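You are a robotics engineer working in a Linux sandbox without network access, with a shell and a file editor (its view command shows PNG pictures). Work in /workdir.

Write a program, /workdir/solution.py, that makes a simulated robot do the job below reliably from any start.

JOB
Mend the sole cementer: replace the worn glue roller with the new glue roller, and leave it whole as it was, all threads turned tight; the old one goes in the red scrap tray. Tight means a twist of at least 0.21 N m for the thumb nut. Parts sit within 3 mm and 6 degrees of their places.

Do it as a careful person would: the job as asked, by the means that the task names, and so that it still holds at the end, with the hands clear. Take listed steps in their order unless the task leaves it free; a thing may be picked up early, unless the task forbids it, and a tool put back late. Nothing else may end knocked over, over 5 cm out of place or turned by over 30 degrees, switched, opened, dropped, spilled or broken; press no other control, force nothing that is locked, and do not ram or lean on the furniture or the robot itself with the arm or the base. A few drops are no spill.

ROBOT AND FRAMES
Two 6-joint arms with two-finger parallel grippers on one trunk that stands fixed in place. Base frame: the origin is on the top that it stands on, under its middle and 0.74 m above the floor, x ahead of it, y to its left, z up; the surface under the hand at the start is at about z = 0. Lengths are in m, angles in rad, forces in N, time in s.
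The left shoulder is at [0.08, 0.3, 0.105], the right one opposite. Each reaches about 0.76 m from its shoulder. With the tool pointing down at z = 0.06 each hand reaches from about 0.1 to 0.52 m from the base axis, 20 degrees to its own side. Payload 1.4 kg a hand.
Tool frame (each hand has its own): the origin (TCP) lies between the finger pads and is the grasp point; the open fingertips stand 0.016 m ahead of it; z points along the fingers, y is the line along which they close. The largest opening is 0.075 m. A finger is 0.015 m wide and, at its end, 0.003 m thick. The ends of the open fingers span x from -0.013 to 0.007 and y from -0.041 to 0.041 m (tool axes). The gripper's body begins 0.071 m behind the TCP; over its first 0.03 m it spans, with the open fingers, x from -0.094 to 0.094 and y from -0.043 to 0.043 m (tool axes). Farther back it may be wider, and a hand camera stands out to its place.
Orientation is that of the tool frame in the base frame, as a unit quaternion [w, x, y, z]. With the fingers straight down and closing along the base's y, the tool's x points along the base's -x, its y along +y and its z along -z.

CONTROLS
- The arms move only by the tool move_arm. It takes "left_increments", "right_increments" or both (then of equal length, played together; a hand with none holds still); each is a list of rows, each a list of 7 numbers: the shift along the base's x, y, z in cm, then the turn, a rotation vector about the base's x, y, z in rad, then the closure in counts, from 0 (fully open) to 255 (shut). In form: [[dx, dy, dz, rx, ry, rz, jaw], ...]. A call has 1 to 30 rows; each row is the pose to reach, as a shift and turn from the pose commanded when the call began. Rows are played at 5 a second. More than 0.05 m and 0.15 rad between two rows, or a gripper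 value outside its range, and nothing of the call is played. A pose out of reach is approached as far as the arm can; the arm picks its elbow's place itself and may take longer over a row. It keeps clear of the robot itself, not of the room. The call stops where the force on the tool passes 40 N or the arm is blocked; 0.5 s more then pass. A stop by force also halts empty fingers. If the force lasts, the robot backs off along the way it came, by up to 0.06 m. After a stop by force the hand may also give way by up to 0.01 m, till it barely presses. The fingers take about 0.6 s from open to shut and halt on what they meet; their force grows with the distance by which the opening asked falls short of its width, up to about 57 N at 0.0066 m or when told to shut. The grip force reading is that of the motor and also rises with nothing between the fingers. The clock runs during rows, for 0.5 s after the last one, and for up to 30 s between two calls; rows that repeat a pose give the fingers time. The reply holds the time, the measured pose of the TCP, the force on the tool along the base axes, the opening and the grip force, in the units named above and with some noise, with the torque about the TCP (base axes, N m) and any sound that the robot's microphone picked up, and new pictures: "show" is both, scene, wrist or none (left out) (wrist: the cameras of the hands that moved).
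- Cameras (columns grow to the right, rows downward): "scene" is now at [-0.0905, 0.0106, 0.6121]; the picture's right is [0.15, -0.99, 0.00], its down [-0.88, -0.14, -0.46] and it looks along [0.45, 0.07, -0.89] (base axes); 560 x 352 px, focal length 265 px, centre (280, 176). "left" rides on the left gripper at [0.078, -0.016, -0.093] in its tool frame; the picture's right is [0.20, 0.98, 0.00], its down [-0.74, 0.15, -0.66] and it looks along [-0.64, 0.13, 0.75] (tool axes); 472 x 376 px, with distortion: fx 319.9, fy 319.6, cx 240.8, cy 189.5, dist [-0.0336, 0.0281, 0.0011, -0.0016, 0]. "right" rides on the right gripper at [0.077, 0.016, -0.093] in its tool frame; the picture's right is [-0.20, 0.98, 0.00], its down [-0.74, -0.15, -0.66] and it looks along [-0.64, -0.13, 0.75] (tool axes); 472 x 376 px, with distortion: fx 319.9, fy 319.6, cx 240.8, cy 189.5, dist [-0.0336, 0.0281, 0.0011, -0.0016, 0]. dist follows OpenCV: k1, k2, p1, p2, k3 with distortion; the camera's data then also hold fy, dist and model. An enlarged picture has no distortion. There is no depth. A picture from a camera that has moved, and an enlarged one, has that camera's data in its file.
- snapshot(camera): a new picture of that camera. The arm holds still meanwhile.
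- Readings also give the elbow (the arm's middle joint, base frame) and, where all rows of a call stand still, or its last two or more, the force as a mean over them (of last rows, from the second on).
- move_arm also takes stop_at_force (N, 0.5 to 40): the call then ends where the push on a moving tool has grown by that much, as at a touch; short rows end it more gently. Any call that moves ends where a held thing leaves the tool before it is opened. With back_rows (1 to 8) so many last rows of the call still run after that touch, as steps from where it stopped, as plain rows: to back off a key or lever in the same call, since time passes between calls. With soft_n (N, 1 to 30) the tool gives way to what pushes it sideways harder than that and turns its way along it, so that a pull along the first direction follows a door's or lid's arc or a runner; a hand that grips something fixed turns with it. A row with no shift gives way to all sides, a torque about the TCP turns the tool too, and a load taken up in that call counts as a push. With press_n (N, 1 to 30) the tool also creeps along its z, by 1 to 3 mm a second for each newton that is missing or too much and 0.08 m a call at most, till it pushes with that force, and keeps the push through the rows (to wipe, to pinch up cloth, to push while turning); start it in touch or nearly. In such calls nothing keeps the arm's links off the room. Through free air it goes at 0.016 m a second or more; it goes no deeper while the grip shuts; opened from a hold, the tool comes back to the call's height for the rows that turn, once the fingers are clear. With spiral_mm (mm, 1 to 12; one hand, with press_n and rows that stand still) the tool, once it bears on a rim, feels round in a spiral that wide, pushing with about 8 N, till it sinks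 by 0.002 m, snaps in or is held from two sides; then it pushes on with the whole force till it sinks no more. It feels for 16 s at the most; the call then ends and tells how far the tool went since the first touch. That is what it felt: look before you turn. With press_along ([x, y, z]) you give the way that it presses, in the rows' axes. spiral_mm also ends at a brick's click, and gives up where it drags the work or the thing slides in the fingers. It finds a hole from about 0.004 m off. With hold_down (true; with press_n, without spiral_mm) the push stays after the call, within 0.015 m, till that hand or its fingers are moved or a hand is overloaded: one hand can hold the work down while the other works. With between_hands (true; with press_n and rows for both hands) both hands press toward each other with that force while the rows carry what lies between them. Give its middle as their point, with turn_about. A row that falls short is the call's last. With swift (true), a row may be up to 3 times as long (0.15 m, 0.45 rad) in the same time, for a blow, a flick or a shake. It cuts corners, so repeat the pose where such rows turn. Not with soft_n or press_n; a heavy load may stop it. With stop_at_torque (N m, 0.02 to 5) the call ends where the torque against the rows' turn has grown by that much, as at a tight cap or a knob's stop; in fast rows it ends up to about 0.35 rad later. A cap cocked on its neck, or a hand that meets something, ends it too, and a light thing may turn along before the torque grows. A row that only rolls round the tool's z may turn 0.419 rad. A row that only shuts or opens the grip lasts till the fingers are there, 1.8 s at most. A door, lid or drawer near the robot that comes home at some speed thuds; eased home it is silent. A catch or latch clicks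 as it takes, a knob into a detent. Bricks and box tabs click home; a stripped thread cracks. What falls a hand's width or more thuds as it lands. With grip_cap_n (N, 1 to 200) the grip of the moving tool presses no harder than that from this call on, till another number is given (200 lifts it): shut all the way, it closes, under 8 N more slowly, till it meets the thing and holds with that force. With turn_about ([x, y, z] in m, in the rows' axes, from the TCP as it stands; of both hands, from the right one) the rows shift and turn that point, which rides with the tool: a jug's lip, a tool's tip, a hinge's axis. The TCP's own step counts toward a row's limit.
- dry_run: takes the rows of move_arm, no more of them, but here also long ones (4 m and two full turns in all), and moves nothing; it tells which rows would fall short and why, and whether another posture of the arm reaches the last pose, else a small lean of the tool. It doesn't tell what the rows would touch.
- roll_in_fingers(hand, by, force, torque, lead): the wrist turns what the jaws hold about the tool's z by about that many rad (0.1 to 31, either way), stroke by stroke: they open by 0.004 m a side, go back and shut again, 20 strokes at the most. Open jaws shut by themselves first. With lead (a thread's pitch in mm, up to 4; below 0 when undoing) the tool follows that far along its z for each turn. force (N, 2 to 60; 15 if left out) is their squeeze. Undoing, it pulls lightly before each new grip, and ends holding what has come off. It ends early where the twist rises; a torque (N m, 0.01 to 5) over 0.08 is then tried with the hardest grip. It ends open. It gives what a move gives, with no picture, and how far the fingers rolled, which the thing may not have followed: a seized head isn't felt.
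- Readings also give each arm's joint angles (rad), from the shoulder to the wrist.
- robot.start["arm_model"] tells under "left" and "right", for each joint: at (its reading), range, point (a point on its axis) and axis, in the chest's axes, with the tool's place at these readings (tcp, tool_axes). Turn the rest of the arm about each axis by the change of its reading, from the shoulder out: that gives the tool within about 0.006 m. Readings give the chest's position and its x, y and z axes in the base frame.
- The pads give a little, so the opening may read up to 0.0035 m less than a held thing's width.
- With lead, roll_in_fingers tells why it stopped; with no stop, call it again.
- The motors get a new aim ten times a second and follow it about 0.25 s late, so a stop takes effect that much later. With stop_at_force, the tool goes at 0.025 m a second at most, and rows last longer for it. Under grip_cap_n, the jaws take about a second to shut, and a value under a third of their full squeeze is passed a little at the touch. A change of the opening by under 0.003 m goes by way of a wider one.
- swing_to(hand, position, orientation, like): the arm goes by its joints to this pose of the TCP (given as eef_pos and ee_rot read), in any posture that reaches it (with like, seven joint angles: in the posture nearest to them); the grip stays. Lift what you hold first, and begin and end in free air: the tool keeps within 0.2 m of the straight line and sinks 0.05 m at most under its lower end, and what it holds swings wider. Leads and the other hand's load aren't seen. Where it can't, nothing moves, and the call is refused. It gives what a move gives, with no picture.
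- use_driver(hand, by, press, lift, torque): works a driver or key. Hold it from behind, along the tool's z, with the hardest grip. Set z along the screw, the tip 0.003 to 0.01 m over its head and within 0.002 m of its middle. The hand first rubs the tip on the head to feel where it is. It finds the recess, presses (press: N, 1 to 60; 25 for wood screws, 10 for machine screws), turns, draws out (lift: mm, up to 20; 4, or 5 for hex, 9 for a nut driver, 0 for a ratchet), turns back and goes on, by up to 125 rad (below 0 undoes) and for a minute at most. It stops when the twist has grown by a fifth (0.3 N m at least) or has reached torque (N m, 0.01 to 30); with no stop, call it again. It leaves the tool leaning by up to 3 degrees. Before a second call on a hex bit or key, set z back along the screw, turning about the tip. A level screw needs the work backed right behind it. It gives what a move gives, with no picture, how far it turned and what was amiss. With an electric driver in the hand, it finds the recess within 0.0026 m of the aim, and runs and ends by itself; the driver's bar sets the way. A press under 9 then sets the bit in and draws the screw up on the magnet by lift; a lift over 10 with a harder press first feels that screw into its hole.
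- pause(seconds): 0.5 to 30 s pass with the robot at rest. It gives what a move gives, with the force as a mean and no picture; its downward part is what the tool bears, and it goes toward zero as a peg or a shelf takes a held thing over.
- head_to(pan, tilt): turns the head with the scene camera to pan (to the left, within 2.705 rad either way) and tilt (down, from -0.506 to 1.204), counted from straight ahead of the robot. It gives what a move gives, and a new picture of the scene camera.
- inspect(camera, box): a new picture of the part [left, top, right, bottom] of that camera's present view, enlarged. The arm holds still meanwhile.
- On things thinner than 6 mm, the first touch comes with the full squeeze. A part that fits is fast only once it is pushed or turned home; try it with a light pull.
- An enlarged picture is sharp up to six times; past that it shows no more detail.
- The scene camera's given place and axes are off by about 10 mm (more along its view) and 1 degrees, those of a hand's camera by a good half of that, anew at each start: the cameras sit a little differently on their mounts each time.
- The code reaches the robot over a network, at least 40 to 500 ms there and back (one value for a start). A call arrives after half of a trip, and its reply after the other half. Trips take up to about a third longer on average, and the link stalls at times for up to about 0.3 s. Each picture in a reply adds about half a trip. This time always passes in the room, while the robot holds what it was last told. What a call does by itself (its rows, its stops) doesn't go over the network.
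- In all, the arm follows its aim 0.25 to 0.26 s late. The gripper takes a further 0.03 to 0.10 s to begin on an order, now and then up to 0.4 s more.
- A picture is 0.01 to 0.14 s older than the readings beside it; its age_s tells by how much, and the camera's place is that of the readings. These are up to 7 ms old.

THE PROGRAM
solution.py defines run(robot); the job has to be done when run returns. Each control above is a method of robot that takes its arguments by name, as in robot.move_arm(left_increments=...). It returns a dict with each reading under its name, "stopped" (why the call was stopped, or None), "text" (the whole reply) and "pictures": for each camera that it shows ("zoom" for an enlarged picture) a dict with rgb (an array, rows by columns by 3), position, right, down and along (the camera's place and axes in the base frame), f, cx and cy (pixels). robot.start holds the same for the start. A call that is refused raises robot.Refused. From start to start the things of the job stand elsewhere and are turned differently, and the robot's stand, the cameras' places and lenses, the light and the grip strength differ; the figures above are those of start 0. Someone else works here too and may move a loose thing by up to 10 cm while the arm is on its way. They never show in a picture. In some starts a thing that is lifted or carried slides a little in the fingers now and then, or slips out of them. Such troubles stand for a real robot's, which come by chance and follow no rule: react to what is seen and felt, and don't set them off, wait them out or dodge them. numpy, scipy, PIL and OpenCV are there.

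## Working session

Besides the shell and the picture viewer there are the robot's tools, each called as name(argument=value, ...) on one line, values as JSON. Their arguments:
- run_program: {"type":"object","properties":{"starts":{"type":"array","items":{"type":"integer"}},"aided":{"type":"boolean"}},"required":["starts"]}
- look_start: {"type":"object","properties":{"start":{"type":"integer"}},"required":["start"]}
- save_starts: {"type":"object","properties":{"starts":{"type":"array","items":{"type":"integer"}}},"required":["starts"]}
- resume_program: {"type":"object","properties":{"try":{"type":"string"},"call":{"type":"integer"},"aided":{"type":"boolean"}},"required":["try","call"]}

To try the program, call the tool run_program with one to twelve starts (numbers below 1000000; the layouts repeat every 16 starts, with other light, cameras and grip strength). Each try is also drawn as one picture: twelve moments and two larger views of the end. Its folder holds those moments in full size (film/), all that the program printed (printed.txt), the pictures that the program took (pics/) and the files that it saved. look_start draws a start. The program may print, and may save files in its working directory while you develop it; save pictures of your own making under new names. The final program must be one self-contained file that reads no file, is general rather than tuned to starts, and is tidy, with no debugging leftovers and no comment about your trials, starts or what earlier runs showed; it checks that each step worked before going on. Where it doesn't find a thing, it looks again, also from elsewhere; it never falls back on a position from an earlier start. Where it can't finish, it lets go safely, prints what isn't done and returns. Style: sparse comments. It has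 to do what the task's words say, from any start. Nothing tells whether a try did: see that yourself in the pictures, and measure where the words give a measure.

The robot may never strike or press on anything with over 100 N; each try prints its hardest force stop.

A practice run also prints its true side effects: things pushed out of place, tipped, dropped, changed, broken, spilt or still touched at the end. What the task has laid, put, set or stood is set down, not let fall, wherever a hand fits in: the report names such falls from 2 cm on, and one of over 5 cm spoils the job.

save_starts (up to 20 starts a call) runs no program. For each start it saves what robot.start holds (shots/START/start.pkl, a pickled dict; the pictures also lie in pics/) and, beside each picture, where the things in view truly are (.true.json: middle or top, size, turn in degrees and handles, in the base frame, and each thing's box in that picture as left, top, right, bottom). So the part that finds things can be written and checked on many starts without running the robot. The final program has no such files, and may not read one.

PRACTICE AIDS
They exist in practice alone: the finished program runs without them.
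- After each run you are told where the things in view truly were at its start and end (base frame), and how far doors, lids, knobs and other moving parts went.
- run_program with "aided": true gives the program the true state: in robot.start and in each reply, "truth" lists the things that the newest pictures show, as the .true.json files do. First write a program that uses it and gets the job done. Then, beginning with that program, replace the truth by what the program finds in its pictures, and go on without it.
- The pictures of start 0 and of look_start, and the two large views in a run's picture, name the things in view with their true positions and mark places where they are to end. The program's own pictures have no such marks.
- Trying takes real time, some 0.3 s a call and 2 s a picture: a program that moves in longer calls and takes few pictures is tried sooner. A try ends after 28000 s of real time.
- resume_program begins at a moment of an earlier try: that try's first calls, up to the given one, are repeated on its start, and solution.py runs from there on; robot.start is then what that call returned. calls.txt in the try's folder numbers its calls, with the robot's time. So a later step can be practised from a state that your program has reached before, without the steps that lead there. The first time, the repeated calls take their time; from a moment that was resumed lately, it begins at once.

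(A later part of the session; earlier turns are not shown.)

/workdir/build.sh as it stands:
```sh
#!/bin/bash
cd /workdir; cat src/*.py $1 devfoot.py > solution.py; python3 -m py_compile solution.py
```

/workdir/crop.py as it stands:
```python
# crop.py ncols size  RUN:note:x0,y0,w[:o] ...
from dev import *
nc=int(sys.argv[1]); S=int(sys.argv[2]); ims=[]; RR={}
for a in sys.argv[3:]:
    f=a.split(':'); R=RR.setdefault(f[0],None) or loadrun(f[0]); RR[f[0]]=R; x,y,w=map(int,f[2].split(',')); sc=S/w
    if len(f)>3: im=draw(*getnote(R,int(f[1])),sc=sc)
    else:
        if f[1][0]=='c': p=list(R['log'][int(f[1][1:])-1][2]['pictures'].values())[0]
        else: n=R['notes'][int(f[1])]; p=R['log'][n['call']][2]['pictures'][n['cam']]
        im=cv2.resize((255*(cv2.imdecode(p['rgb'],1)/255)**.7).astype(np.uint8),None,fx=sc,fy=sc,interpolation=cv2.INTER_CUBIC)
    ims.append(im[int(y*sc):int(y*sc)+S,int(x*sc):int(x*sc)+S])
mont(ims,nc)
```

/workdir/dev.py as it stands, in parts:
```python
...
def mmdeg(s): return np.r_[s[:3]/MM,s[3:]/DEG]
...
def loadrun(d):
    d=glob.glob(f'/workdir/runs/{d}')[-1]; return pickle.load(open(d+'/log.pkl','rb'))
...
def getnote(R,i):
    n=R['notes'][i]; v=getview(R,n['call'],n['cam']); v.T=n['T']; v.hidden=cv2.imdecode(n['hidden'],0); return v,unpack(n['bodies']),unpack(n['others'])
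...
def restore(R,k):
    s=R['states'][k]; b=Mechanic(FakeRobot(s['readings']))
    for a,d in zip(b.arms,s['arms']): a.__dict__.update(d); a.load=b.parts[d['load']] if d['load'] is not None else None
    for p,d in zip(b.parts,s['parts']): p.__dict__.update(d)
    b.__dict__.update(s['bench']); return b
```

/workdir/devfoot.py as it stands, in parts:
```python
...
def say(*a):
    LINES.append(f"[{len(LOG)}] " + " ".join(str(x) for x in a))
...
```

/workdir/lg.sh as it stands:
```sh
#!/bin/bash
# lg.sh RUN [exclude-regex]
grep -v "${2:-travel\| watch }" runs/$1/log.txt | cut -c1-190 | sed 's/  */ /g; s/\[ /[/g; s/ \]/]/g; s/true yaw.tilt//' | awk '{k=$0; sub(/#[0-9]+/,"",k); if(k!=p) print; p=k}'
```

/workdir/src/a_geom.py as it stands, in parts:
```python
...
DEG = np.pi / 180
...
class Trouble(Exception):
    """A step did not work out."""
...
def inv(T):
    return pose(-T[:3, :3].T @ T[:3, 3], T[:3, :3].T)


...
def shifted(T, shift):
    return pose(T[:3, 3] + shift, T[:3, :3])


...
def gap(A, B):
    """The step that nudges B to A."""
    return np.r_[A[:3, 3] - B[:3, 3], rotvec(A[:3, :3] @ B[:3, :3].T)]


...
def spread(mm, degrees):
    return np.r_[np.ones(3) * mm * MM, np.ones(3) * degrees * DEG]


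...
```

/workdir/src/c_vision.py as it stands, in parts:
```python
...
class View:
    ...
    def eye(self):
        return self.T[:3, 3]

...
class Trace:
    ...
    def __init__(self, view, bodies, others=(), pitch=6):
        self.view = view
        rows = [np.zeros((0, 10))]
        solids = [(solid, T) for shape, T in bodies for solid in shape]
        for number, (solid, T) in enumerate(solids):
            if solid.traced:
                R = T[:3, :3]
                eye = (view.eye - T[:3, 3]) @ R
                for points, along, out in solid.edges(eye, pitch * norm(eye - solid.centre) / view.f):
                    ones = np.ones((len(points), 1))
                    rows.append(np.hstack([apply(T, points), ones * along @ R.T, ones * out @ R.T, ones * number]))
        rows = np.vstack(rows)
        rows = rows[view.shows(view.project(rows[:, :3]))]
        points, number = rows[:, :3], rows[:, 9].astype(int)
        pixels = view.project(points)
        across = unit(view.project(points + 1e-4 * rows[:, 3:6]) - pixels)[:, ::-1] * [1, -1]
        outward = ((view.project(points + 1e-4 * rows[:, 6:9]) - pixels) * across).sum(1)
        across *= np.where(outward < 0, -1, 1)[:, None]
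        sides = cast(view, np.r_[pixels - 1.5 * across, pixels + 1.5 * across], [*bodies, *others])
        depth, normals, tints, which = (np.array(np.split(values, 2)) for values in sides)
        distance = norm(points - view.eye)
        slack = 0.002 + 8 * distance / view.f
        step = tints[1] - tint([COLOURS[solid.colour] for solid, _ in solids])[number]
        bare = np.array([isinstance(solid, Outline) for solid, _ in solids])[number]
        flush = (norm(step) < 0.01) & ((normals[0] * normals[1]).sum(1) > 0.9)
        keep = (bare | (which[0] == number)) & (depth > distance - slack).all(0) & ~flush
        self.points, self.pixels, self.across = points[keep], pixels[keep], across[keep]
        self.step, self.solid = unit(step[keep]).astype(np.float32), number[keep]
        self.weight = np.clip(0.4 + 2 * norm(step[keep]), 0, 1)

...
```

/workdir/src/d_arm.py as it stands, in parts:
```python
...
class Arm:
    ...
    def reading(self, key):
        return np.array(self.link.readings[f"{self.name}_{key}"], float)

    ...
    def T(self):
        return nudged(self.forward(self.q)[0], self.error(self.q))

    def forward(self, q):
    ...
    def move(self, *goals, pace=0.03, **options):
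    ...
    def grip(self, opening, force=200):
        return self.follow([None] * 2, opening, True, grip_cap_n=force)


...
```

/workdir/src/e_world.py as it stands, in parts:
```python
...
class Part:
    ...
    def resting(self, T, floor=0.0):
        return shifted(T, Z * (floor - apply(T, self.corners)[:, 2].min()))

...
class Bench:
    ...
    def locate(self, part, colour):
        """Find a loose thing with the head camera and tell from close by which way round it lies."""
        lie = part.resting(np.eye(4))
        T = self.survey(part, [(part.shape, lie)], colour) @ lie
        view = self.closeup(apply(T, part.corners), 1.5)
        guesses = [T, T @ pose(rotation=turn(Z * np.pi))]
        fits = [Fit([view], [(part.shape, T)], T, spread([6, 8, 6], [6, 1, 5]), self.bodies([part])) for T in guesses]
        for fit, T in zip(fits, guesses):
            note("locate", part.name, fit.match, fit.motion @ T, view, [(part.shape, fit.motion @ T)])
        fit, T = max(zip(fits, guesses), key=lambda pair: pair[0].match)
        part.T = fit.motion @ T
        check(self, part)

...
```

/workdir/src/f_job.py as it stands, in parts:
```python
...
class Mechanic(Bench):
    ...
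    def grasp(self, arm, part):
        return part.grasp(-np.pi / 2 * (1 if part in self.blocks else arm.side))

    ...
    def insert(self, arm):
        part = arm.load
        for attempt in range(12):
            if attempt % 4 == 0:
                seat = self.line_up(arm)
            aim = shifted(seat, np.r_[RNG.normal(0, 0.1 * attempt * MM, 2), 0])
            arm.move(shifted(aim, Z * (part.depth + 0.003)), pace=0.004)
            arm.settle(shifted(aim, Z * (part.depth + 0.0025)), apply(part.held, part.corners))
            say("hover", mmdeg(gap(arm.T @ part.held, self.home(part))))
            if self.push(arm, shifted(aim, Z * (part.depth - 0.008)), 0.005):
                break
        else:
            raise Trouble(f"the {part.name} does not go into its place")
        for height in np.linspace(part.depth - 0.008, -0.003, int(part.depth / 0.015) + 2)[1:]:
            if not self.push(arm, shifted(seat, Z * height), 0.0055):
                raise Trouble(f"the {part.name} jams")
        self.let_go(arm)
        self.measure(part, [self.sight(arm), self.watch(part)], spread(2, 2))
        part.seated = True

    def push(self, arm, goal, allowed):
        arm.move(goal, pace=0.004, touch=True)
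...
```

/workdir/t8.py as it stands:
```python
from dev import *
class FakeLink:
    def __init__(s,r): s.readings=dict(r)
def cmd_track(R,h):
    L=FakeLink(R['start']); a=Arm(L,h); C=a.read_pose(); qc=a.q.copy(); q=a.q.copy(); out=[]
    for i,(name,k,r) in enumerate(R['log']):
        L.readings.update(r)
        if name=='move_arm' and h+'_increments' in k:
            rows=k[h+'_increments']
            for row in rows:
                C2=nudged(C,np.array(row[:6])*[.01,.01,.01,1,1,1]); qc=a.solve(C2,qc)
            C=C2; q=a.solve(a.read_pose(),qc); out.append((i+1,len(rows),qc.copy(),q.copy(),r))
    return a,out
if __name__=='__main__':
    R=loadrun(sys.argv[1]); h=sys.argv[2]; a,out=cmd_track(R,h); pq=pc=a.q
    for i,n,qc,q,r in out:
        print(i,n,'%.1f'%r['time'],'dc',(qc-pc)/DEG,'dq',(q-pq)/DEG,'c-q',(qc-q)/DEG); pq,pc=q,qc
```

View /workdir/tmp/a.png

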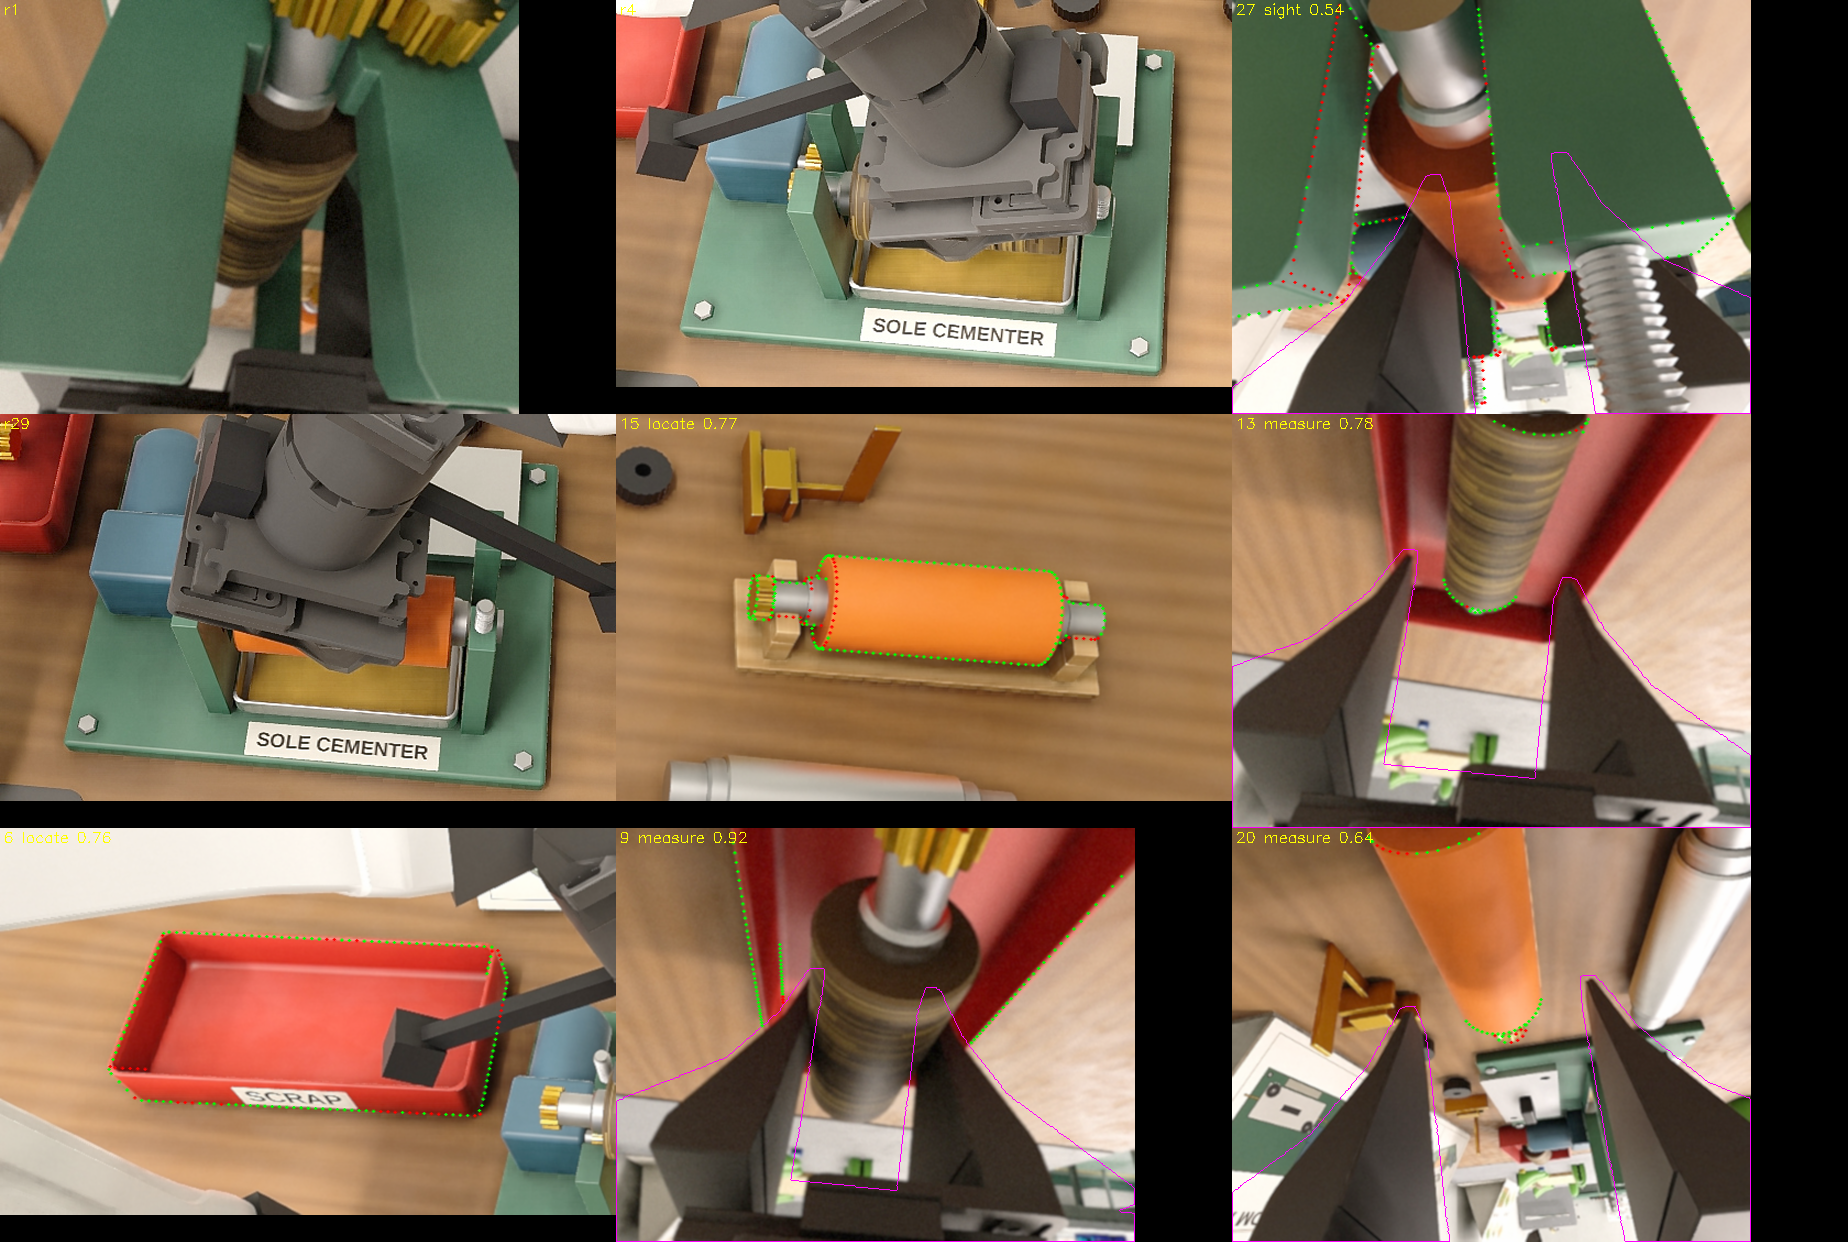

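```bash
cd /workdir && python3 - <<'E'
from dev import *
R=loadrun('012_start6')
for i in list(range(7,12))+list(range(63,71)):
    n,k,r=R['log'][i]; h='left' if i<20 else 'right'; print(i+1,r[h+'_contact_force'],r[h+'_ft_torque'],[(t['centre'],t['tilt'],t['foot_top_z']) for t in r['truth'] if t['name']==('worn' if i<20 else 'new')+' glue roller'])
E
python3 crop.py 3 500 012_start6:0:150,0,200 012_start6:1:230,0,240 011_start6:63:200,20,120
```

```text
8 [-0.1, -0.9, -1.1] [-0.04, 0.0, -0.02] [([0.175, 0.074, 0.052], 0, [0.03, 0.074])]
9 [-3.1, -1.0, -1.8] [0.02, -0.45, -0.12] [([0.174, 0.074, 0.053], 0, [0.03, 0.075])]
10 [0.8, -0.1, -8.5] [-0.12, -0.14, -0.01] [([0.175, 0.075, 0.055], 0, [0.033, 0.078])]
11 [-0.3, -2.5, -5.8] [-0.03, -0.11, -0.06] [([0.174, 0.075, 0.068], 0, [0.046, 0.09])]Traceback (most recent call last):
  File "<stdin>", line 4, in <module>
KeyError: 'left_contact_force'
```

View /workdir/tmp/a.png

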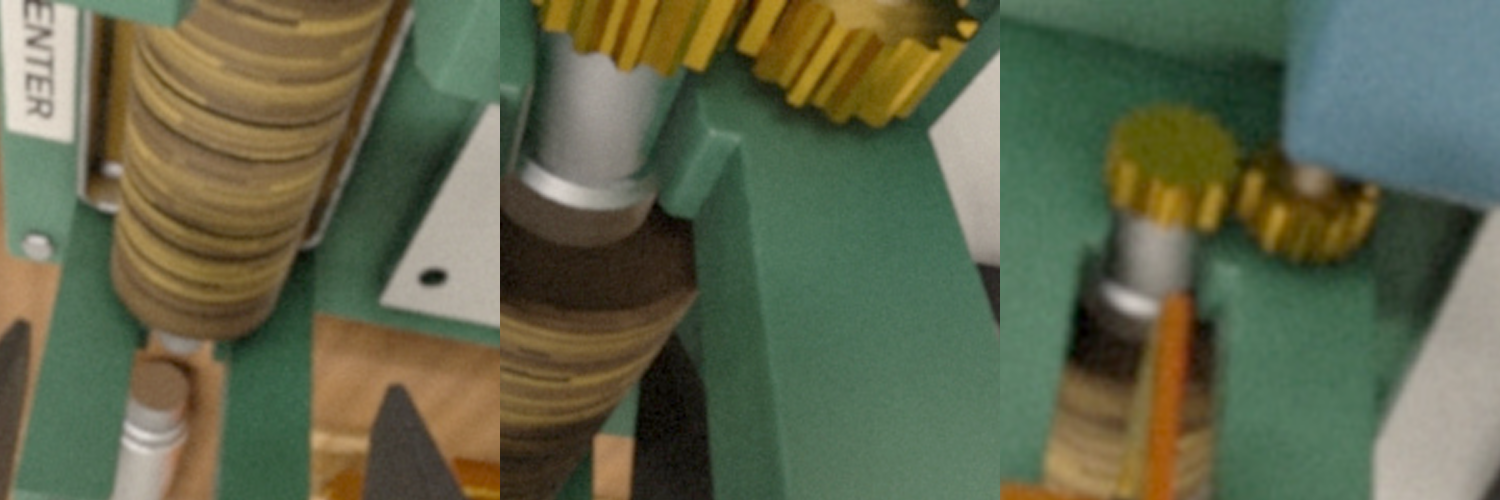

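```bash
cd /workdir && cat > rd.py <<'E'
# rd.py RUN hand partname from to
from dev import *
R=loadrun(sys.argv[1]); h=sys.argv[2]
for i in range(int(sys.argv[4])-1,min(int(sys.argv[5]),len(R['log']))):
    n,k,r=R['log'][i]
    if h+'_contact_force' in r: print(i+1,r['time'],r[h+'_contact_force'],r[h+'_ft_torque'],r[h+'_width'],[([round(x*1000) for x in t['centre']],t['yaw'],t['tilt'],[round(x*1000) for x in t['foot_top_z']]) for t in r.get('truth') or [] if sys.argv[3] in t['name'] and 'centre' in t])
E
python3 rd.py 012_start6 right new 63 71; python3 rd.py 012_start6 left worn 3 8; python3 - <<'E'
from dev import *
R=loadrun('012_start6'); v,B,O=getnote(R,28); b=restore(R,16); T=v.T@inv(b.right.mount); G=inv(B[0][1])@T; print(mmdeg(gap(G,b.new.grasp(np.pi/2))), G[:3,3]*1e3,(G@b.right.mount)[:3,3]*1e3)
E
```

```text
63 670.5 [-2.7, -4.8, -5.1] [0.06, 0.01, 0.0] 0.0434 [([171, 73, 70], -90.0, 7, [45, 96])]
64 671.2 [-2.1, -3.4, -4.8] [0.07, -0.02, 0.02] 0.0434 [([172, 75, 71], -90.0, 7, [46, 97])]
65 672.0 [0.1, 0.3, -3.7] [0.07, 0.04, 0.04] 0.0434 [([174, 76, 71], -90.0, 7, [45, 96])]
66 672.8 [1.4, 3.0, -3.0] [-0.01, 0.02, 0.01] 0.0434 [([174, 75, 71], -90.0, 7, [46, 96])]
67 674.0 [0.6, 2.2, -1.8] [-0.05, 0.01, 0.01] 0.0434 [([174, 75, 64], -90.0, 7, [39, 89])]
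68 675.2 [0.4, 0.4, -2.1] [-0.06, 0.0, -0.02] 0.0434 [([175, 74, 58], -90.0, 7, [33, 82])]
69 676.3 [-1.1, -2.1, 3.3] [0.77, -0.39, -0.07] 0.0434 [([175, 73, 55], -90.0, 7, [31, 80])]
70 680.8 [1.2, 2.8, -1.1] [-0.02, 0.13, 0.04] 0.0434 [([175, 73, 55], -90.0, 7, [30, 80])]
71 681.7 [0.4, -2.4, 2.7] [0.72, -0.16, -0.05] 0.0434 [([175, 74, 55], -90.0, 7, [30, 80])]
4 602.9 [0.1, 0.8, 1.7] [0.06, 0.07, 0.03] 0.0622 [([175, 74, 52], -90.0, 0, [30, 74])]
6 604.0 [-2.0, 3.6, -0.6] [-0.09, 0.05, -0.02] 0.0622 [([175, 74, 52], -90.0, 0, [30, 74])]
7 604.9 [-0.5, -3.1, -0.4] [-0.02, -0.03, 0.03] 0.0622 [([175, 74, 52], -90.0, 0, [30, 74])]
8 605.7 [-0.1, -0.9, -1.1] [-0.04, 0.0, -0.02] 0.0622 [([175, 74, 52], -90.0, 0, [30, 74])]
[-0.08  2.43  0.18  1.64  0.17  0.69] [-0.08 -4.24  0.94] [ -13.24 -105.58   54.4 ]
```

View /workdir/runs/012_start6/film.png

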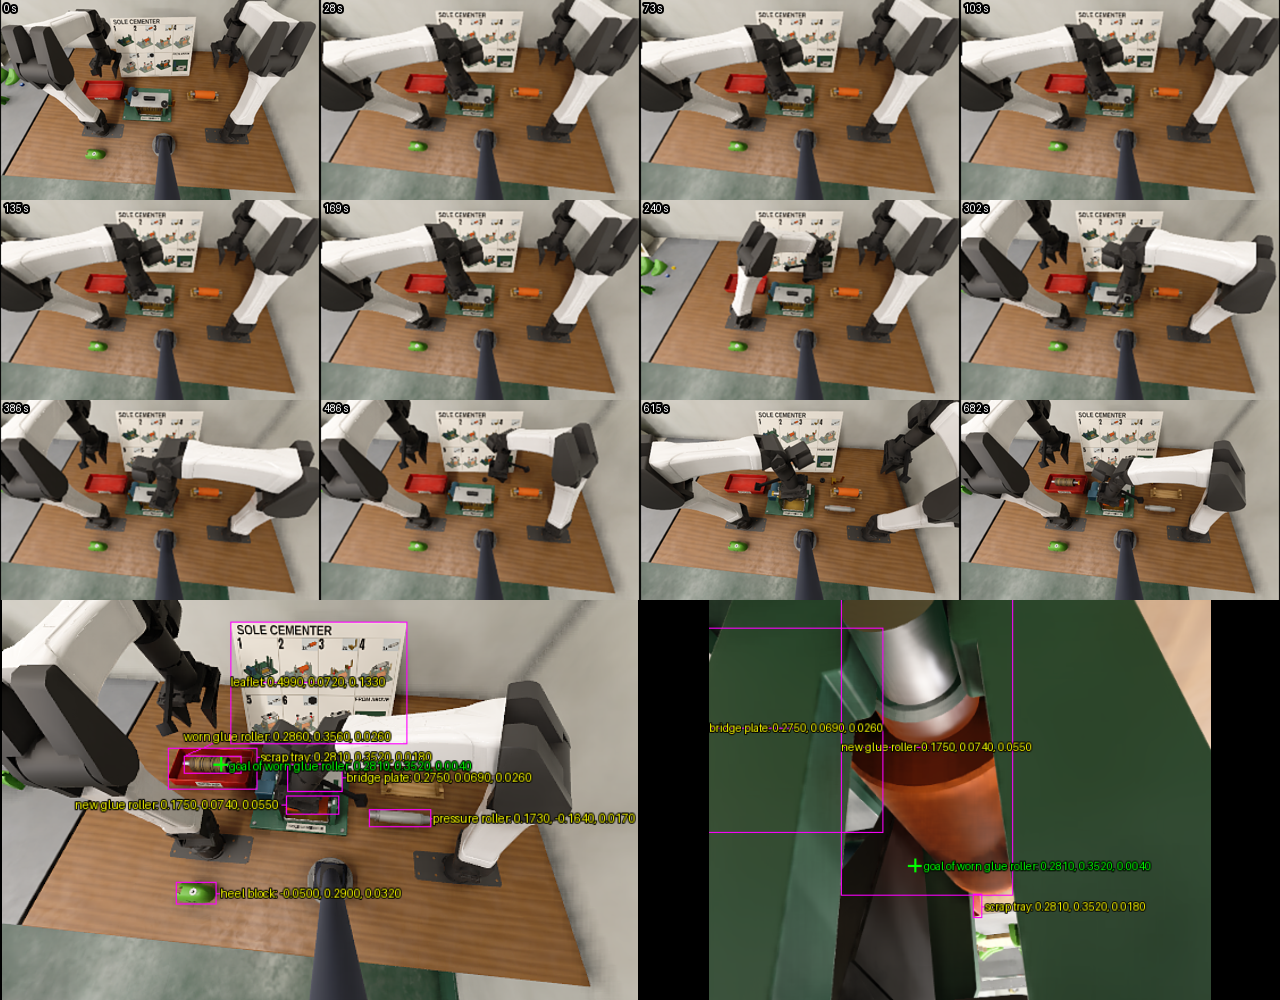

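```bash
cd /workdir && python3 - <<'E'
s=open('src/c_vision.py').read()
s=s.replace('''        keep = (bare | (which[0] == number)) & (depth > distance - slack).all(0) & ~flush
''','''        keep = (bare | (which[0] == number)) & ((depth[1] > distance - slack) | (which[1] == number)) & ~flush
''')
open('src/c_vision.py','w').write(s)
s=open('src/e_world.py').read()
s=s.replace("lie = part.resting(np.eye(4))","lie = part.resting(np.eye(4), 0.008 if part is self.new else 0)").replace("spread([6, 8, 6], [6, 1, 5])","spread([6, 8, 1], [0.5, 0.5, 5])")
open('src/e_world.py','w').write(s)
s=open('src/f_job.py').read()
s=s.replace('''            if not self.push(arm, shifted(seat, Z * height), 0.0055):
                raise Trouble(f"the {part.name} jams")
''','''            if not self.push(arm, shifted(seat, Z * height), 0.0055):
                if height > 0:
                    raise Trouble(f"the {part.name} jams")
                arm.grip(part.width + 0.016)
                arm.move(shifted(seat, Z * height), touch=True)
                say("open", mmdeg(gap(arm.T, seat)), arm.reading("contact_force"), arm.reading("ft_torque") * 100)
''')
open('src/f_job.py','w').write(s)
E
./build.sh res.py
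```

```text
(no output)
```

resume_program(try="011_start6", call=318, aided=true)

```text
start 6: the program ran to its end; ended at 1496 s after 546 calls; force stops 0; side effects: none; picture: runs/013_start6/film.png
truly, at the start (base frame, m): new glue roller middle [0.269, -0.206, 0.03], turned -90.0 degrees; bridge plate middle [0.175, 0.07, 0.132], turned -90.0 degrees; gap block middle [0.175, -0.014, 0.094], turned -90.0 degrees; gap block middle [0.175, 0.154, 0.094], turned 90.0 degrees; thumb nut middle [0.151, 0.004, 0.134], turned -90.0 degrees; thumb nut middle [0.199, 0.136, 0.134], turned -90.0 degrees; worn glue roller middle [0.175, 0.074, 0.052], turned -90.0 degrees; red scrap tray top [0.281, 0.352, 0.004], turned -88.0 degrees; scrap tray middle [0.281, 0.352, 0.018], turned -88.0 degrees; leaflet middle [0.499, 0.072, 0.133], turned -86.0 degrees; heel block middle [-0.05, 0.29, 0.032], turned 179.0 degrees
truly, at the end (base frame, m): new glue roller middle [0.174, 0.074, 0.052], turned -90.0 degrees; pressure roller middle [0.175, 0.069, 0.098], turned -90.0 degrees; bridge plate middle [0.175, 0.071, 0.132], turned -90.0 degrees; gap block middle [0.175, -0.015, 0.094], turned -90.0 degrees; gap block middle [0.174, 0.154, 0.094], turned 90.0 degrees; thumb nut middle [0.151, 0.004, 0.133], turned -178.0 degrees; thumb nut middle [0.199, 0.136, 0.133], turned -72.0 degrees; worn glue roller middle [0.282, 0.344, 0.026], turned 92.0 degrees; red scrap tray top [0.281, 0.352, 0.004], turned -88.0 degrees; scrap tray middle [0.281, 0.352, 0.018], turned -88.0 degrees; leaflet middle [0.499, 0.072, 0.133], turned -86.0 degrees; heel block middle [-0.05, 0.29, 0.032], turned 179.0 degrees
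```

```bash
cd /workdir; ./lg.sh 013_start6 "travel\| watch \| sight \| lift \| measure \|rest" | sed -n '/step 16/,/step 24/p' | sed 's/ at \[/ [/'
```

```text
[35] ===== step 16 t=637.2 ['mount', 'right', 'new glue roller']
[37] check new glue roller [269.4 -205.5 33.3] rot [-0.8 0. 0.3] err [0.4 0.5 3.3]  -90.0 7
[39] check new glue roller [269.5 -206.3 33.4] rot [-0.1 0. 0.5] err [0.5 -0.3 3.4]  -90.0 7
[44] seized new glue roller 0.0434 58.0
[48] check new glue roller [265.7 -207.2 75.1] rot [-0.9 1.2 -0.5] err [0.7 0.8 2.1]  -91.0 6
[51] check new glue roller [173.5 69.5 159.9] rot [-2.2 0.5 -0.] err [0.5 -0.5 -0.1]  -90.0 7
[57] check new glue roller [172.6 72.9 79.2] rot [0.7 -0.1 0.] err [-0.4 -0.1 0.2]  -90.0 7
[62] hover [-0.7 -0.9 18.3 -0.5 0.2 -0.3]
[63] push 0.9 [-0.3 0.6 12.6 0.1 -0.3 -0.1] [1.3 3.2 -1.7]
[64] push 0.7 [-0.2 -0.2 4.5 0.5 -0.2 -0.2] [0.1 3.4 -1.2]
[65] push 4.4 [-0.4 -0.1 0.5 0.6 -0.3 -0.2] [0.7 2.4 2.2]
[69] check new glue roller [174.5 73.8 52.4] rot [-0.9 -0.3 0.] err [0.5 -0.2 0.4]  -90.0 7
[71] check new glue roller [174.5 73.7 52.] rot [-0.2 -0.3 0.] err [0.5 -0.3 -0.]  -90.0 7
[71] ===== step 17 t=675.3 ['mount', 'right', 'gap block']
[73] check gap block [348.1 -160.9 27.7] rot [-0.6 -0.1 -179.7] err [-1.9 1.1 -2.3]  -90.0 0
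[75] check gap block [349.6 -160. 28.4] rot [0. 1.1 179.9] err [-0.4 2. -1.6]  -90.0 0
[78] seized gap block 0.0028 57.7
[80] check gap block [346.5 -160.9 40.6] rot [0.7 1.4 179.8] err [0.5 3.1 1.6]  -90.0 1
[83] check gap block [172.6 -18.5 173.5] rot [0.2 2. 179.7] err [-0.4 -0.5 0.5]  -90.0 2
[89] check gap block [173.6 -12.9 153.6] rot [0.2 -0.1 179.9] err [-0.4 0.1 0.6]  -90.0 1
[94] hover [-0.8 0.9 55.8 -0.1 0.2 -0.2]
[95] push 8.6 [-0.6 0.8 53.9 1. -0.4 -0.2] [0.6 2.2 5.9]
[97] wiggled 8.8 [0.7 3.2 53.7 1.5 -0.6 -0.1] [-1.6 -1.5 3.6]
[99] hover [-0.8 0.3 56.5 0.1 -0. -0.2]
[100] push 0.3 [-1.2 -0.3 46.1 -0.3 0.2 -0.1] [0.5 -0.6 0.1]
[101] push 0.0 [-0.5 -0.5 33.6 -0.3 0.2 -0.3] [1.2 1.7 0.1]
[102] push 0.2 [-1.4 -0.3 21.5 -0.2 0.1 -0.1] [1.5 1.9 0.3]
[103] push -0.3 [-0.5 -0.6 8.9 -0.1 -0.1 -0.1] [1.2 3.2 -0.9]
[104] push 4.1 [-0.8 0.7 0.9 0.3 -0.1 -0.1] [0.5 0.3 6.1]
[108] check gap block [174.8 -12.8 93.7] rot [-0.5 -0.4 179.8] err [-0.2 0.2 -0.3]  -90.0 0
[110] check gap block [174.6 -13.5 94.4] rot [-0.6 -0. 179.9] err [-0.4 -0.5 0.4]  -90.0 0
[111] ===== step 19 t=724.3 ['mount', 'left', 'gap block']
[113] check gap block [349.4 109.5 30.] rot [0.2 0. 0.3] err [1.4 0.5 0.]  90.0 0
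[115] check gap block [349.3 108.7 29.3] rot [0.7 -0.4 0.3] err [1.3 -0.3 -0.7]  90.0 0
[122] seized gap block 0.0028 57.8
[124] check gap block [349.6 109.9 40.6] rot [0.2 -0.9 1.4] err [0.6 -1.1 0.6]  91.0 1
[127] check gap block [174.1 157. 176.7] rot [0.6 -0.1 0.5] err [0.1 -0. 0.7]  90.0 0
[133] check gap block [172.8 153.8 152.6] rot [1.3 -0. 0.] err [-0.2 0.8 0.6]  90.0 3
[137] hover [-0.5 -0.5 56.7 -0.3 -0.3 0.2]
[138] push -0.5 [-1. -0.6 45.2 -0.4 -0.2 0.1] [0.4 -2.2 1.9]
[139] push -1.4 [-1.2 0.1 32.2 -0.2 -0.1 0.] [1. -2.1 0.4]
[140] push -0.7 [-1. 0. 20.6 -0.2 -0.2 0.1] [0.9 -0.7 0.2]
[141] push -1.3 [-1.1 0.2 7.9 -0.1 -0.1 0.3] [1.1 -1.3 1.]
[142] push 4.0 [-1.1 -0.5 0.7 -0.4 -0.1 0.4] [0.9 1.2 5.6]
[146] check gap block [174.4 153.2 92.9] rot [0.2 -0.1 0.2] err [0.4 -0.8 -1.1]  90.0 0
[148] check gap block [174.5 153.8 93.5] rot [0.4 -0.1 -0.1] err [0.5 -0.2 -0.5]  90.0 0
[149] ===== step 21 t=767.5 ['mount', 'right', 'pressure roller']
[151] check pressure roller [172.9 -161. 15.7] rot [-0.3 0.1 -0.4] err [-0.1 3. -1.3]  -91.0 11
[153] check pressure roller [173. -161.1 16.] rot [-0.4 0.1 -0.5] err [0. 2.9 -1.]  -91.0 11
[160] seized pressure roller 0.0336 57.7
[162] check pressure roller [174.6 -161.4 17.] rot [-0.5 -0.3 -1.] err [-0.4 2.6 0.]  -91.0 11
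[165] check pressure roller [187.9 57.4 145.3] rot [-3.1 -2. -0.1] err [-0.1 -0.6 0.3]  -90.0 13
[172] check pressure roller [171. 70.3 133.] rot [-0.2 0.3 -0.1] err [-0. 0.3 -0.]  -90.0 10
[177] hover [-1.5 0.7 29.3 0. 0.1 -0.]
[178] push -2.4 [-0.9 -0.5 17.4 -0.1 0.1 -0.2] [-0.6 1.1 -3.3]
[179] push -1.7 [-1. -0.6 6.6 -0.1 0.1 -0.1] [0.9 4.4 -2.4]
[180] push 3.0 [-0.9 -0.4 -0. -0. 0. -0.2] [2. 3.6 2.7]
[184] check pressure roller [175.3 70.4 97.8] rot [-0.3 -0.1 -0.1] err [0.3 1.4 -0.2]  -90.0 8
[186] check pressure roller [175.4 69.4 97.8] rot [0.1 -0.1 -0.1] err [0.4 0.4 -0.2]  -90.0 8
[187] ===== step 23 t=808.7 ['mount', 'left', 'bridge plate']
[189] check bridge plate [275.1 68.5 25.2] rot [-0.3 0.1 0.4] err [0.1 -0.5 -0.8]  -90.0 0
[191] check bridge plate [275.2 68.6 25.5] rot [-0.2 0.1 0.5] err [0.2 -0.4 -0.5]  -90.0 0
[194] seized bridge plate 0.0137 57.5
[196] check bridge plate [271.4 70.9 32.3] rot [0.9 1.1 0.2] err [0.4 -1.1 -0.7]  -90.0 1
[199] check bridge plate [174.5 71.1 157.] rot [0.8 -0.1 0.1] err [-0.5 0.1 0.]  -90.0 1
[203] check bridge plate [174.1 70.8 155.] rot [0.2 -0.1 0.3] err [0.1 -0.2 0.]  -90.0 0
[204] hover [-0.5 -0.3 21.9 -0.2 0. 0.1]
[205] push -1.7 [-0.2 1. 9.1 0.2 -0.1 0.2] [1.5 -2.8 -1.1]
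[206] push -1.5 [-0.4 1.2 2.3 -0.1 -0.2 0.2] [1.3 -2.9 -1.4]
[207] push 3.0 [-0.4 0.9 -0.3 -0.1 -0.1 0.1] [0.7 -2.2 5.6]
[211] check bridge plate [174.8 70.9 131.9] rot [-0.1 -0.1 0.3] err [-0.2 -0.1 -0.1]  -90.0 0
[213] check bridge plate [174.9 71. 132.2] rot [0.1 0.3 0.3] err [-0.1 0. 0.2]  -90.0 0
[213] ===== step 24 t=833.2 ['mount', 'left', 'thumb nut']
```

```bash
cd /workdir && ./lg.sh 013_start6 "travel\| watch \| sight \| lift \| measure \|rest\|seized" | sed -n '/step 24/,$p' | sed 's/ at \[/ [/; s/rot \[[^]]*\]//; s/thumb nut//' | awk '!/^\[[0-9]+\] 1[0-9] / || ++n%3==0'
```

```text
[213] ===== step 24 t=833.2 ['mount', 'left', '']
[215] check  [343.3 23.7 7.6]  err [0.3 -1.3 -0.4]  -72.0 0
[217] check  [343.5 23.8 8.1]  err [0.5 -1.2 0.1]  -72.0 0
[226] check  [342.2 24.7 17.]  err [1.2 -0.3 0.]  -70.0 1
[229] check  [197. 136.7 155.6]  err [0. -0.3 0.6]  -35.0 0
[234] check  [198.7 135.7 149.8]  err [-0.3 -0.3 0.8]  -35.0 1
[238] hover [-0.8 0.1 11.9 -0. -0. 0.]
[239] push 2.6 [-0.1 0.3 7.9 -0.5 -0.7 0.3] [2.1 -2.2 5.7]
[240] check  [198.9 136.3 141.4]  err [-0.1 0.3 0.4]  -34.0 0
[241] backed [9.3 5.6 8.1 -1.3 -4. 84.5]
[242] turned [-11.8 -8.7 8. -5.1 0. -87.9] [-2. -9. 9.]
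[243] check  [187.1 127.6 141.5]  err [-11.9 -8.4 1.5]  173.0 0
[244] pull 0.4 0.0202 [-6.4 0.9 -8.7]
[248] check  [199. 136. 140.4]  err [0. 0. 0.4]  172.0 0
[251] 0 -88 0.9 [-3. 2. 8.] 0.0291
[255] 1 -88 0.7 [-4. -5. 8.] 0.0283
[259] 2 -88 1.0 [-8. 10. 6.] 0.0274
[263] 3 -88 0.9 [0. -7. 4.] 0.0274
[266] check  [199. 136. 138.1]  err [0. 0. 0.1]  -163.0 0
[269] 4 -88 0.9 [-1. -2. 6.] 0.0274
[273] 5 -88 1.1 [-16. -6. 9.] 0.0274
[277] 6 -88 1.3 [11. 5. 7.] 0.0274
[281] 7 -88 0.9 [-15. 4. 4.] 0.0277
[284] check  [199. 136. 135.8]  err [0. 0. -0.2]  -162.0 0
[287] 8 -88 0.9 [20. 11. 9.] 0.0277
[291] 9 -88 1.3 [12. -2. 6.] 0.0286
[294] check  [199. 136. 134.6]  err [0. 0. 0.6]  -156.0 0
[299] 10 44 1.1 [4. 0. 11.] 0.0286
[302] 10 0 0.9 [-4. -7. 9.] 0.0286
[305] 10 -44 1.0 [-11. 1. 6.] 0.0286
[308] 10 -88 0.6 [19. 17. 10.] 0.0286
[311] check  [199. 136. 134.]  err [0. 0. 0.]  25.0 0
[316] 11 44 0.9 [19. -7. 11.] 0.0288
[319] 11 0 2.2 [1. 0. 17.] 0.0291
[322] 11 -44 2.2 [1. -15. 22.] 0.0286
[325] >> move_arm stopped in row 3 (left hand): the held thing left the tool; the commanded pose is now the measured one ['stopped in row 3 (left hand): the held thing left the tool; the 
[325] 11 -88 7.2 [-3. -4. -2.] 0.0006
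[328] check  [199. 136. 133.5]  err [0. 0. 0.5]  -57.0 0
[333] 12 44 2.7 [5. 5. 29.] 0.0286
[336] >> move_arm stopped in row 3 (left hand): the held thing left the tool; the commanded pose is now the measured one ['stopped in row 3 (left hand): the held thing left the tool; the 
[336] 12 0 7.5 [-4. -2. -2.] 0.0
[339] 12 -44 -0.5 [1. -8. 6.] 0.0
[342] 12 -88 -0.9 [-3. -7. 6.] 0.0
[345] check  [199. 136. 133.5]  err [0. 0. 0.5]  -60.0 0
[350] 13 44 2.7 [6. 12. 21.] 0.0283
[353] >> move_arm stopped in row 3 (left hand): the held thing left the tool; the commanded pose is now the measured one ['stopped in row 3 (left hand): the held thing left the tool; the 
[353] 13 0 1.9 [5. 1. 4.] 0.0168
[356] 13 -44 -0.4 [-3. 2. 8.] 0.0
[359] 13 -88 -0.9 [-1. -1. 4.] 0.0
[362] check  [199. 136. 133.5]  err [0. 0. 0.5]  -70.0 0
[367] 14 44 2.5 [15. 0. 20.] 0.0274
[370] >> move_arm stopped in row 3 (left hand): the held thing left the tool; the commanded pose is now the measured one ['stopped in row 3 (left hand): the held thing left the tool; the 
[370] 14 0 2.7 [-2. 4. -15.] 0.014
[373] 14 -44 0.1 [4. -2. 9.] 0.0
[376] 14 -88 -0.4 [-4. -7. 5.] 0.0
[377] check  [199. 136. 133.5]  err [0. 0. 0.5]  -72.0 0
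[380] ===== step 26 t=1157.6 ['mount', 'right', '']
[382] check  [346.3 -79. 6.3]  err [-1.7 -1. -1.7]  -25.0 0
[384] check  [347. -80.1 6.4]  err [-1. -2.1 -1.6]  -25.0 0
[393] check  [345.1 -78.4 18.3]  err [-1.9 -0.4 -0.7]  -25.0 0
[396] check  [149.7 3.6 153.9]  err [-0.3 -0.4 -0.1]  -40.0 0
[400] check  [149.8 3.3 150.3]  err [-0.2 0.3 0.3]  -39.0 1
[404] hover [-0.8 1. 12.3 0.1 0.1 -0.1]
[405] push 2.0 [-0.4 0.5 7.5 0.1 -0.2 -0.1] [1.1 1.2 2.4]
[406] check  [150.6 4.5 141.]  err [-0.4 0.5 -0.]  -39.0 0
[407] backed [-7.2 1.6 9.2 2.8 1.1 85.1]
[408] turned [6.5 -0.4 7.3 1.9 -2.3 -87.5] [-29. 13. 10.]
[409] check  [157.5 3.5 140.8]  err [6.5 -0.5 0.8]  150.0 0
[410] pull 0.5 0.0266 [-2. -5.9 -10.4]
[414] check  [151. 4. 140.4]  err [-0. 0. 0.4]  150.0 0
[417] 0 -88 0.7 [-4. -4. 2.] 0.0283
[421] 1 -88 0.8 [-1. 4. 8.] 0.0286
[425] 2 -88 0.8 [9. -2. 9.] 0.0291
[429] 3 -88 0.5 [9. -3. 10.] 0.0291
[432] check  [151. 4. 138.1]  err [-0. 0. 0.1]  165.0 0
[435] 4 -88 0.8 [16. -1. 7.] 0.0291
[439] 5 -88 0.8 [-5. 1. 10.] 0.0288
[443] 6 -88 0.6 [-5. -3. 8.] 0.0274
[447] 7 -88 0.8 [-6. -5. 11.] 0.0274
[450] check  [151. 4. 135.8]  err [-0. 0. -0.2]  -168.0 0
[453] 8 -88 0.3 [26. -5. 11.] 0.0274
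[457] 9 -88 1.0 [16. -8. 5.] 0.0277
[460] check  [151. 4. 134.6]  err [-0. 0. 0.6]  -165.0 0
[465] 10 44 0.8 [-2. 0. 9.] 0.0286
[468] 10 0 0.6 [-2. 0. 6.] 0.0283
[471] 10 -44 0.2 [-9. 2. 10.] 0.0283
[474] 10 -88 0.1 [11. -6. 8.] 0.0283
[477] check  [151. 4. 134.]  err [-0. 0. 0.]  18.0 0
[482] 11 44 0.5 [-1. -1. 7.] 0.0283
[485] 11 0 1.1 [-3. 7. 12.] 0.028
[487] >> move_arm stopped in row 3 (right hand): the held thing left the tool; the commanded pose is now the measured one ['stopped in row 3 (right hand): the held thing left the tool; th
[488] 11 -44 -0.7 [7. 4. 9.] 0.0
[491] 11 -88 -1.5 [10. 4. 4.] 0.0
[494] check  [151. 4. 133.5]  err [-0. 0. 0.5]  -77.0 0
[499] 12 44 0.6 [5. 3. -6.] 0.0098
[500] >> move_arm stopped in row 1 (right hand): the held thing left the tool; the commanded pose is now the measured one ['stopped in row 1 (right hand): the held thing left the tool; th
[502] 12 0 0.3 [-2. 3. 4.] 0.0
[505] 12 -44 -0.2 [3. -2. 4.] 0.0
[508] 12 -88 -0.6 [2. 2. 8.] 0.0
[511] check  [151. 4. 133.5]  err [-0. 0. 0.5]  -130.0 0
[516] 13 44 1.8 [-3. -9. 16.] 0.0269
[517] >> move_arm stopped in row 3 (right hand): the held thing left the tool; the commanded pose is now the measured one ['stopped in row 3 (right hand): the held thing left the tool; th
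[518] >> move_arm stopped in row 1 (right hand): the held thing left the tool; the commanded pose is now the measured one ['stopped in row 1 (right hand): the held thing left the tool; th
[519] 13 0 0.4 [8. 8. 10.] 0.0
[522] 13 -44 -0.4 [6. 3. 4.] 0.0
[525] 13 -88 -0.9 [2. -2. 0.] 0.0
[528] check  [151. 4. 133.5]  err [-0. 0. 0.5]  -158.0 0
[533] 14 44 2.4 [-13. 9. 25.] 0.028
[535] >> move_arm stopped in row 3 (right hand): the held thing left the tool; the commanded pose is now the measured one ['stopped in row 3 (right hand): the held thing left the tool; th
[536] >> move_arm stopped in row 1 (right hand): the held thing left the tool; the commanded pose is now the measured one ['stopped in row 1 (right hand): the held thing left the tool; th
[536] 14 0 14.6 [-1. -2. -3.] 0.0
[539] 14 -44 0.2 [8. 1. 4.] 0.0
[542] 14 -88 -0.7 [4. -5. 1.] 0.0
[543] check  [151. 4. 133.5]  err [-0. 0. 0.5]  -158.0 0
[546] real 1105 cpu 51
```

```bash
cd /workdir && cat > t12.py <<'E'
from t8 import *
for run in ('011_start6','011_start1'):
  R=loadrun(run)
  for h in ('left','right'):
    a,out=cmd_track(R,h); E=[];TT=[];DQ=[]; pq=a.q; ld=[]
    for i,n,qc,q,r in out:
        T,J=a.forward(q); tau=-J.T@np.r_[r[h+'_contact_force'],r[h+'_ft_torque']]; E.append(qc-q); TT.append(tau); DQ.append(q-pq); pq=q; ld.append(r[h+'_gripper_force']>8)
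    E,TT,DQ,ld=map(np.array,(E,TT,DQ,ld))
    f=[np.polyfit(E[:,j],TT[:,j],1) for j in range(6)]
    print(run,h,'K',np.array([x[0] for x in f]),'off',np.array([x[1] for x in f]),'res',np.array([np.std(TT[:,j]-np.polyval(f[j],E[:,j])) for j in range(6)]))
    up=np.array([E[~ld&(DQ[:,j]>.4*DEG),j].mean() for j in range(6)])/DEG; dn=np.array([E[~ld&(DQ[:,j]<-.4*DEG),j].mean() for j in range(6)])/DEG
    print('    stiction',(up-dn)/2,'bias',(up+dn)/2)
E
python3 t12.py
```

```text
011_start6 left K [15.04 18.19 78.11 -1.44  2.47  0.22] off [ 0.05  0.02  0.19  0.11 -0.04 -0.  ] res [0.17 0.58 0.54 0.51 0.13 0.09]
    stiction [0.27 0.31 0.42 0.2  0.3  0.32] bias [-0.04 -0.02 -0.13  0.1  -0.12 -0.12]
011_start6 right K [32.33 13.48 83.34 -2.66  1.96  1.4 ] off [ 0.02 -0.02  0.27  0.2  -0.    0.  ] res [0.21 0.73 0.55 0.64 0.14 0.1 ]
    stiction [0.29 0.37 0.45 0.07 0.26 0.32] bias [-0.03 -0.07 -0.21  0.24  0.11  0.15]
011_start1 left K [23.6  24.87 83.05 -9.01  0.45 -0.96] off [ 0.06  0.12  0.06  0.15 -0.05 -0.  ] res [0.16 0.63 0.55 0.5  0.14 0.09]
    stiction [0.32 0.28 0.37 0.4  0.24 0.32] bias [-0.17 -0.12 -0.05 -0.03 -0.19 -0.13]
011_start1 right K [29.14 12.39 80.27  0.38  1.9   0.2 ] off [-0.02 -0.04  0.09  0.15  0.03 -0.01] res [0.21 0.76 0.63 0.67 0.14 0.11]
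    stiction [0.3  0.21 0.4  0.23 0.31 0.34] bias [ 0.03 -0.29 -0.06  0.16  0.05  0.17]
```

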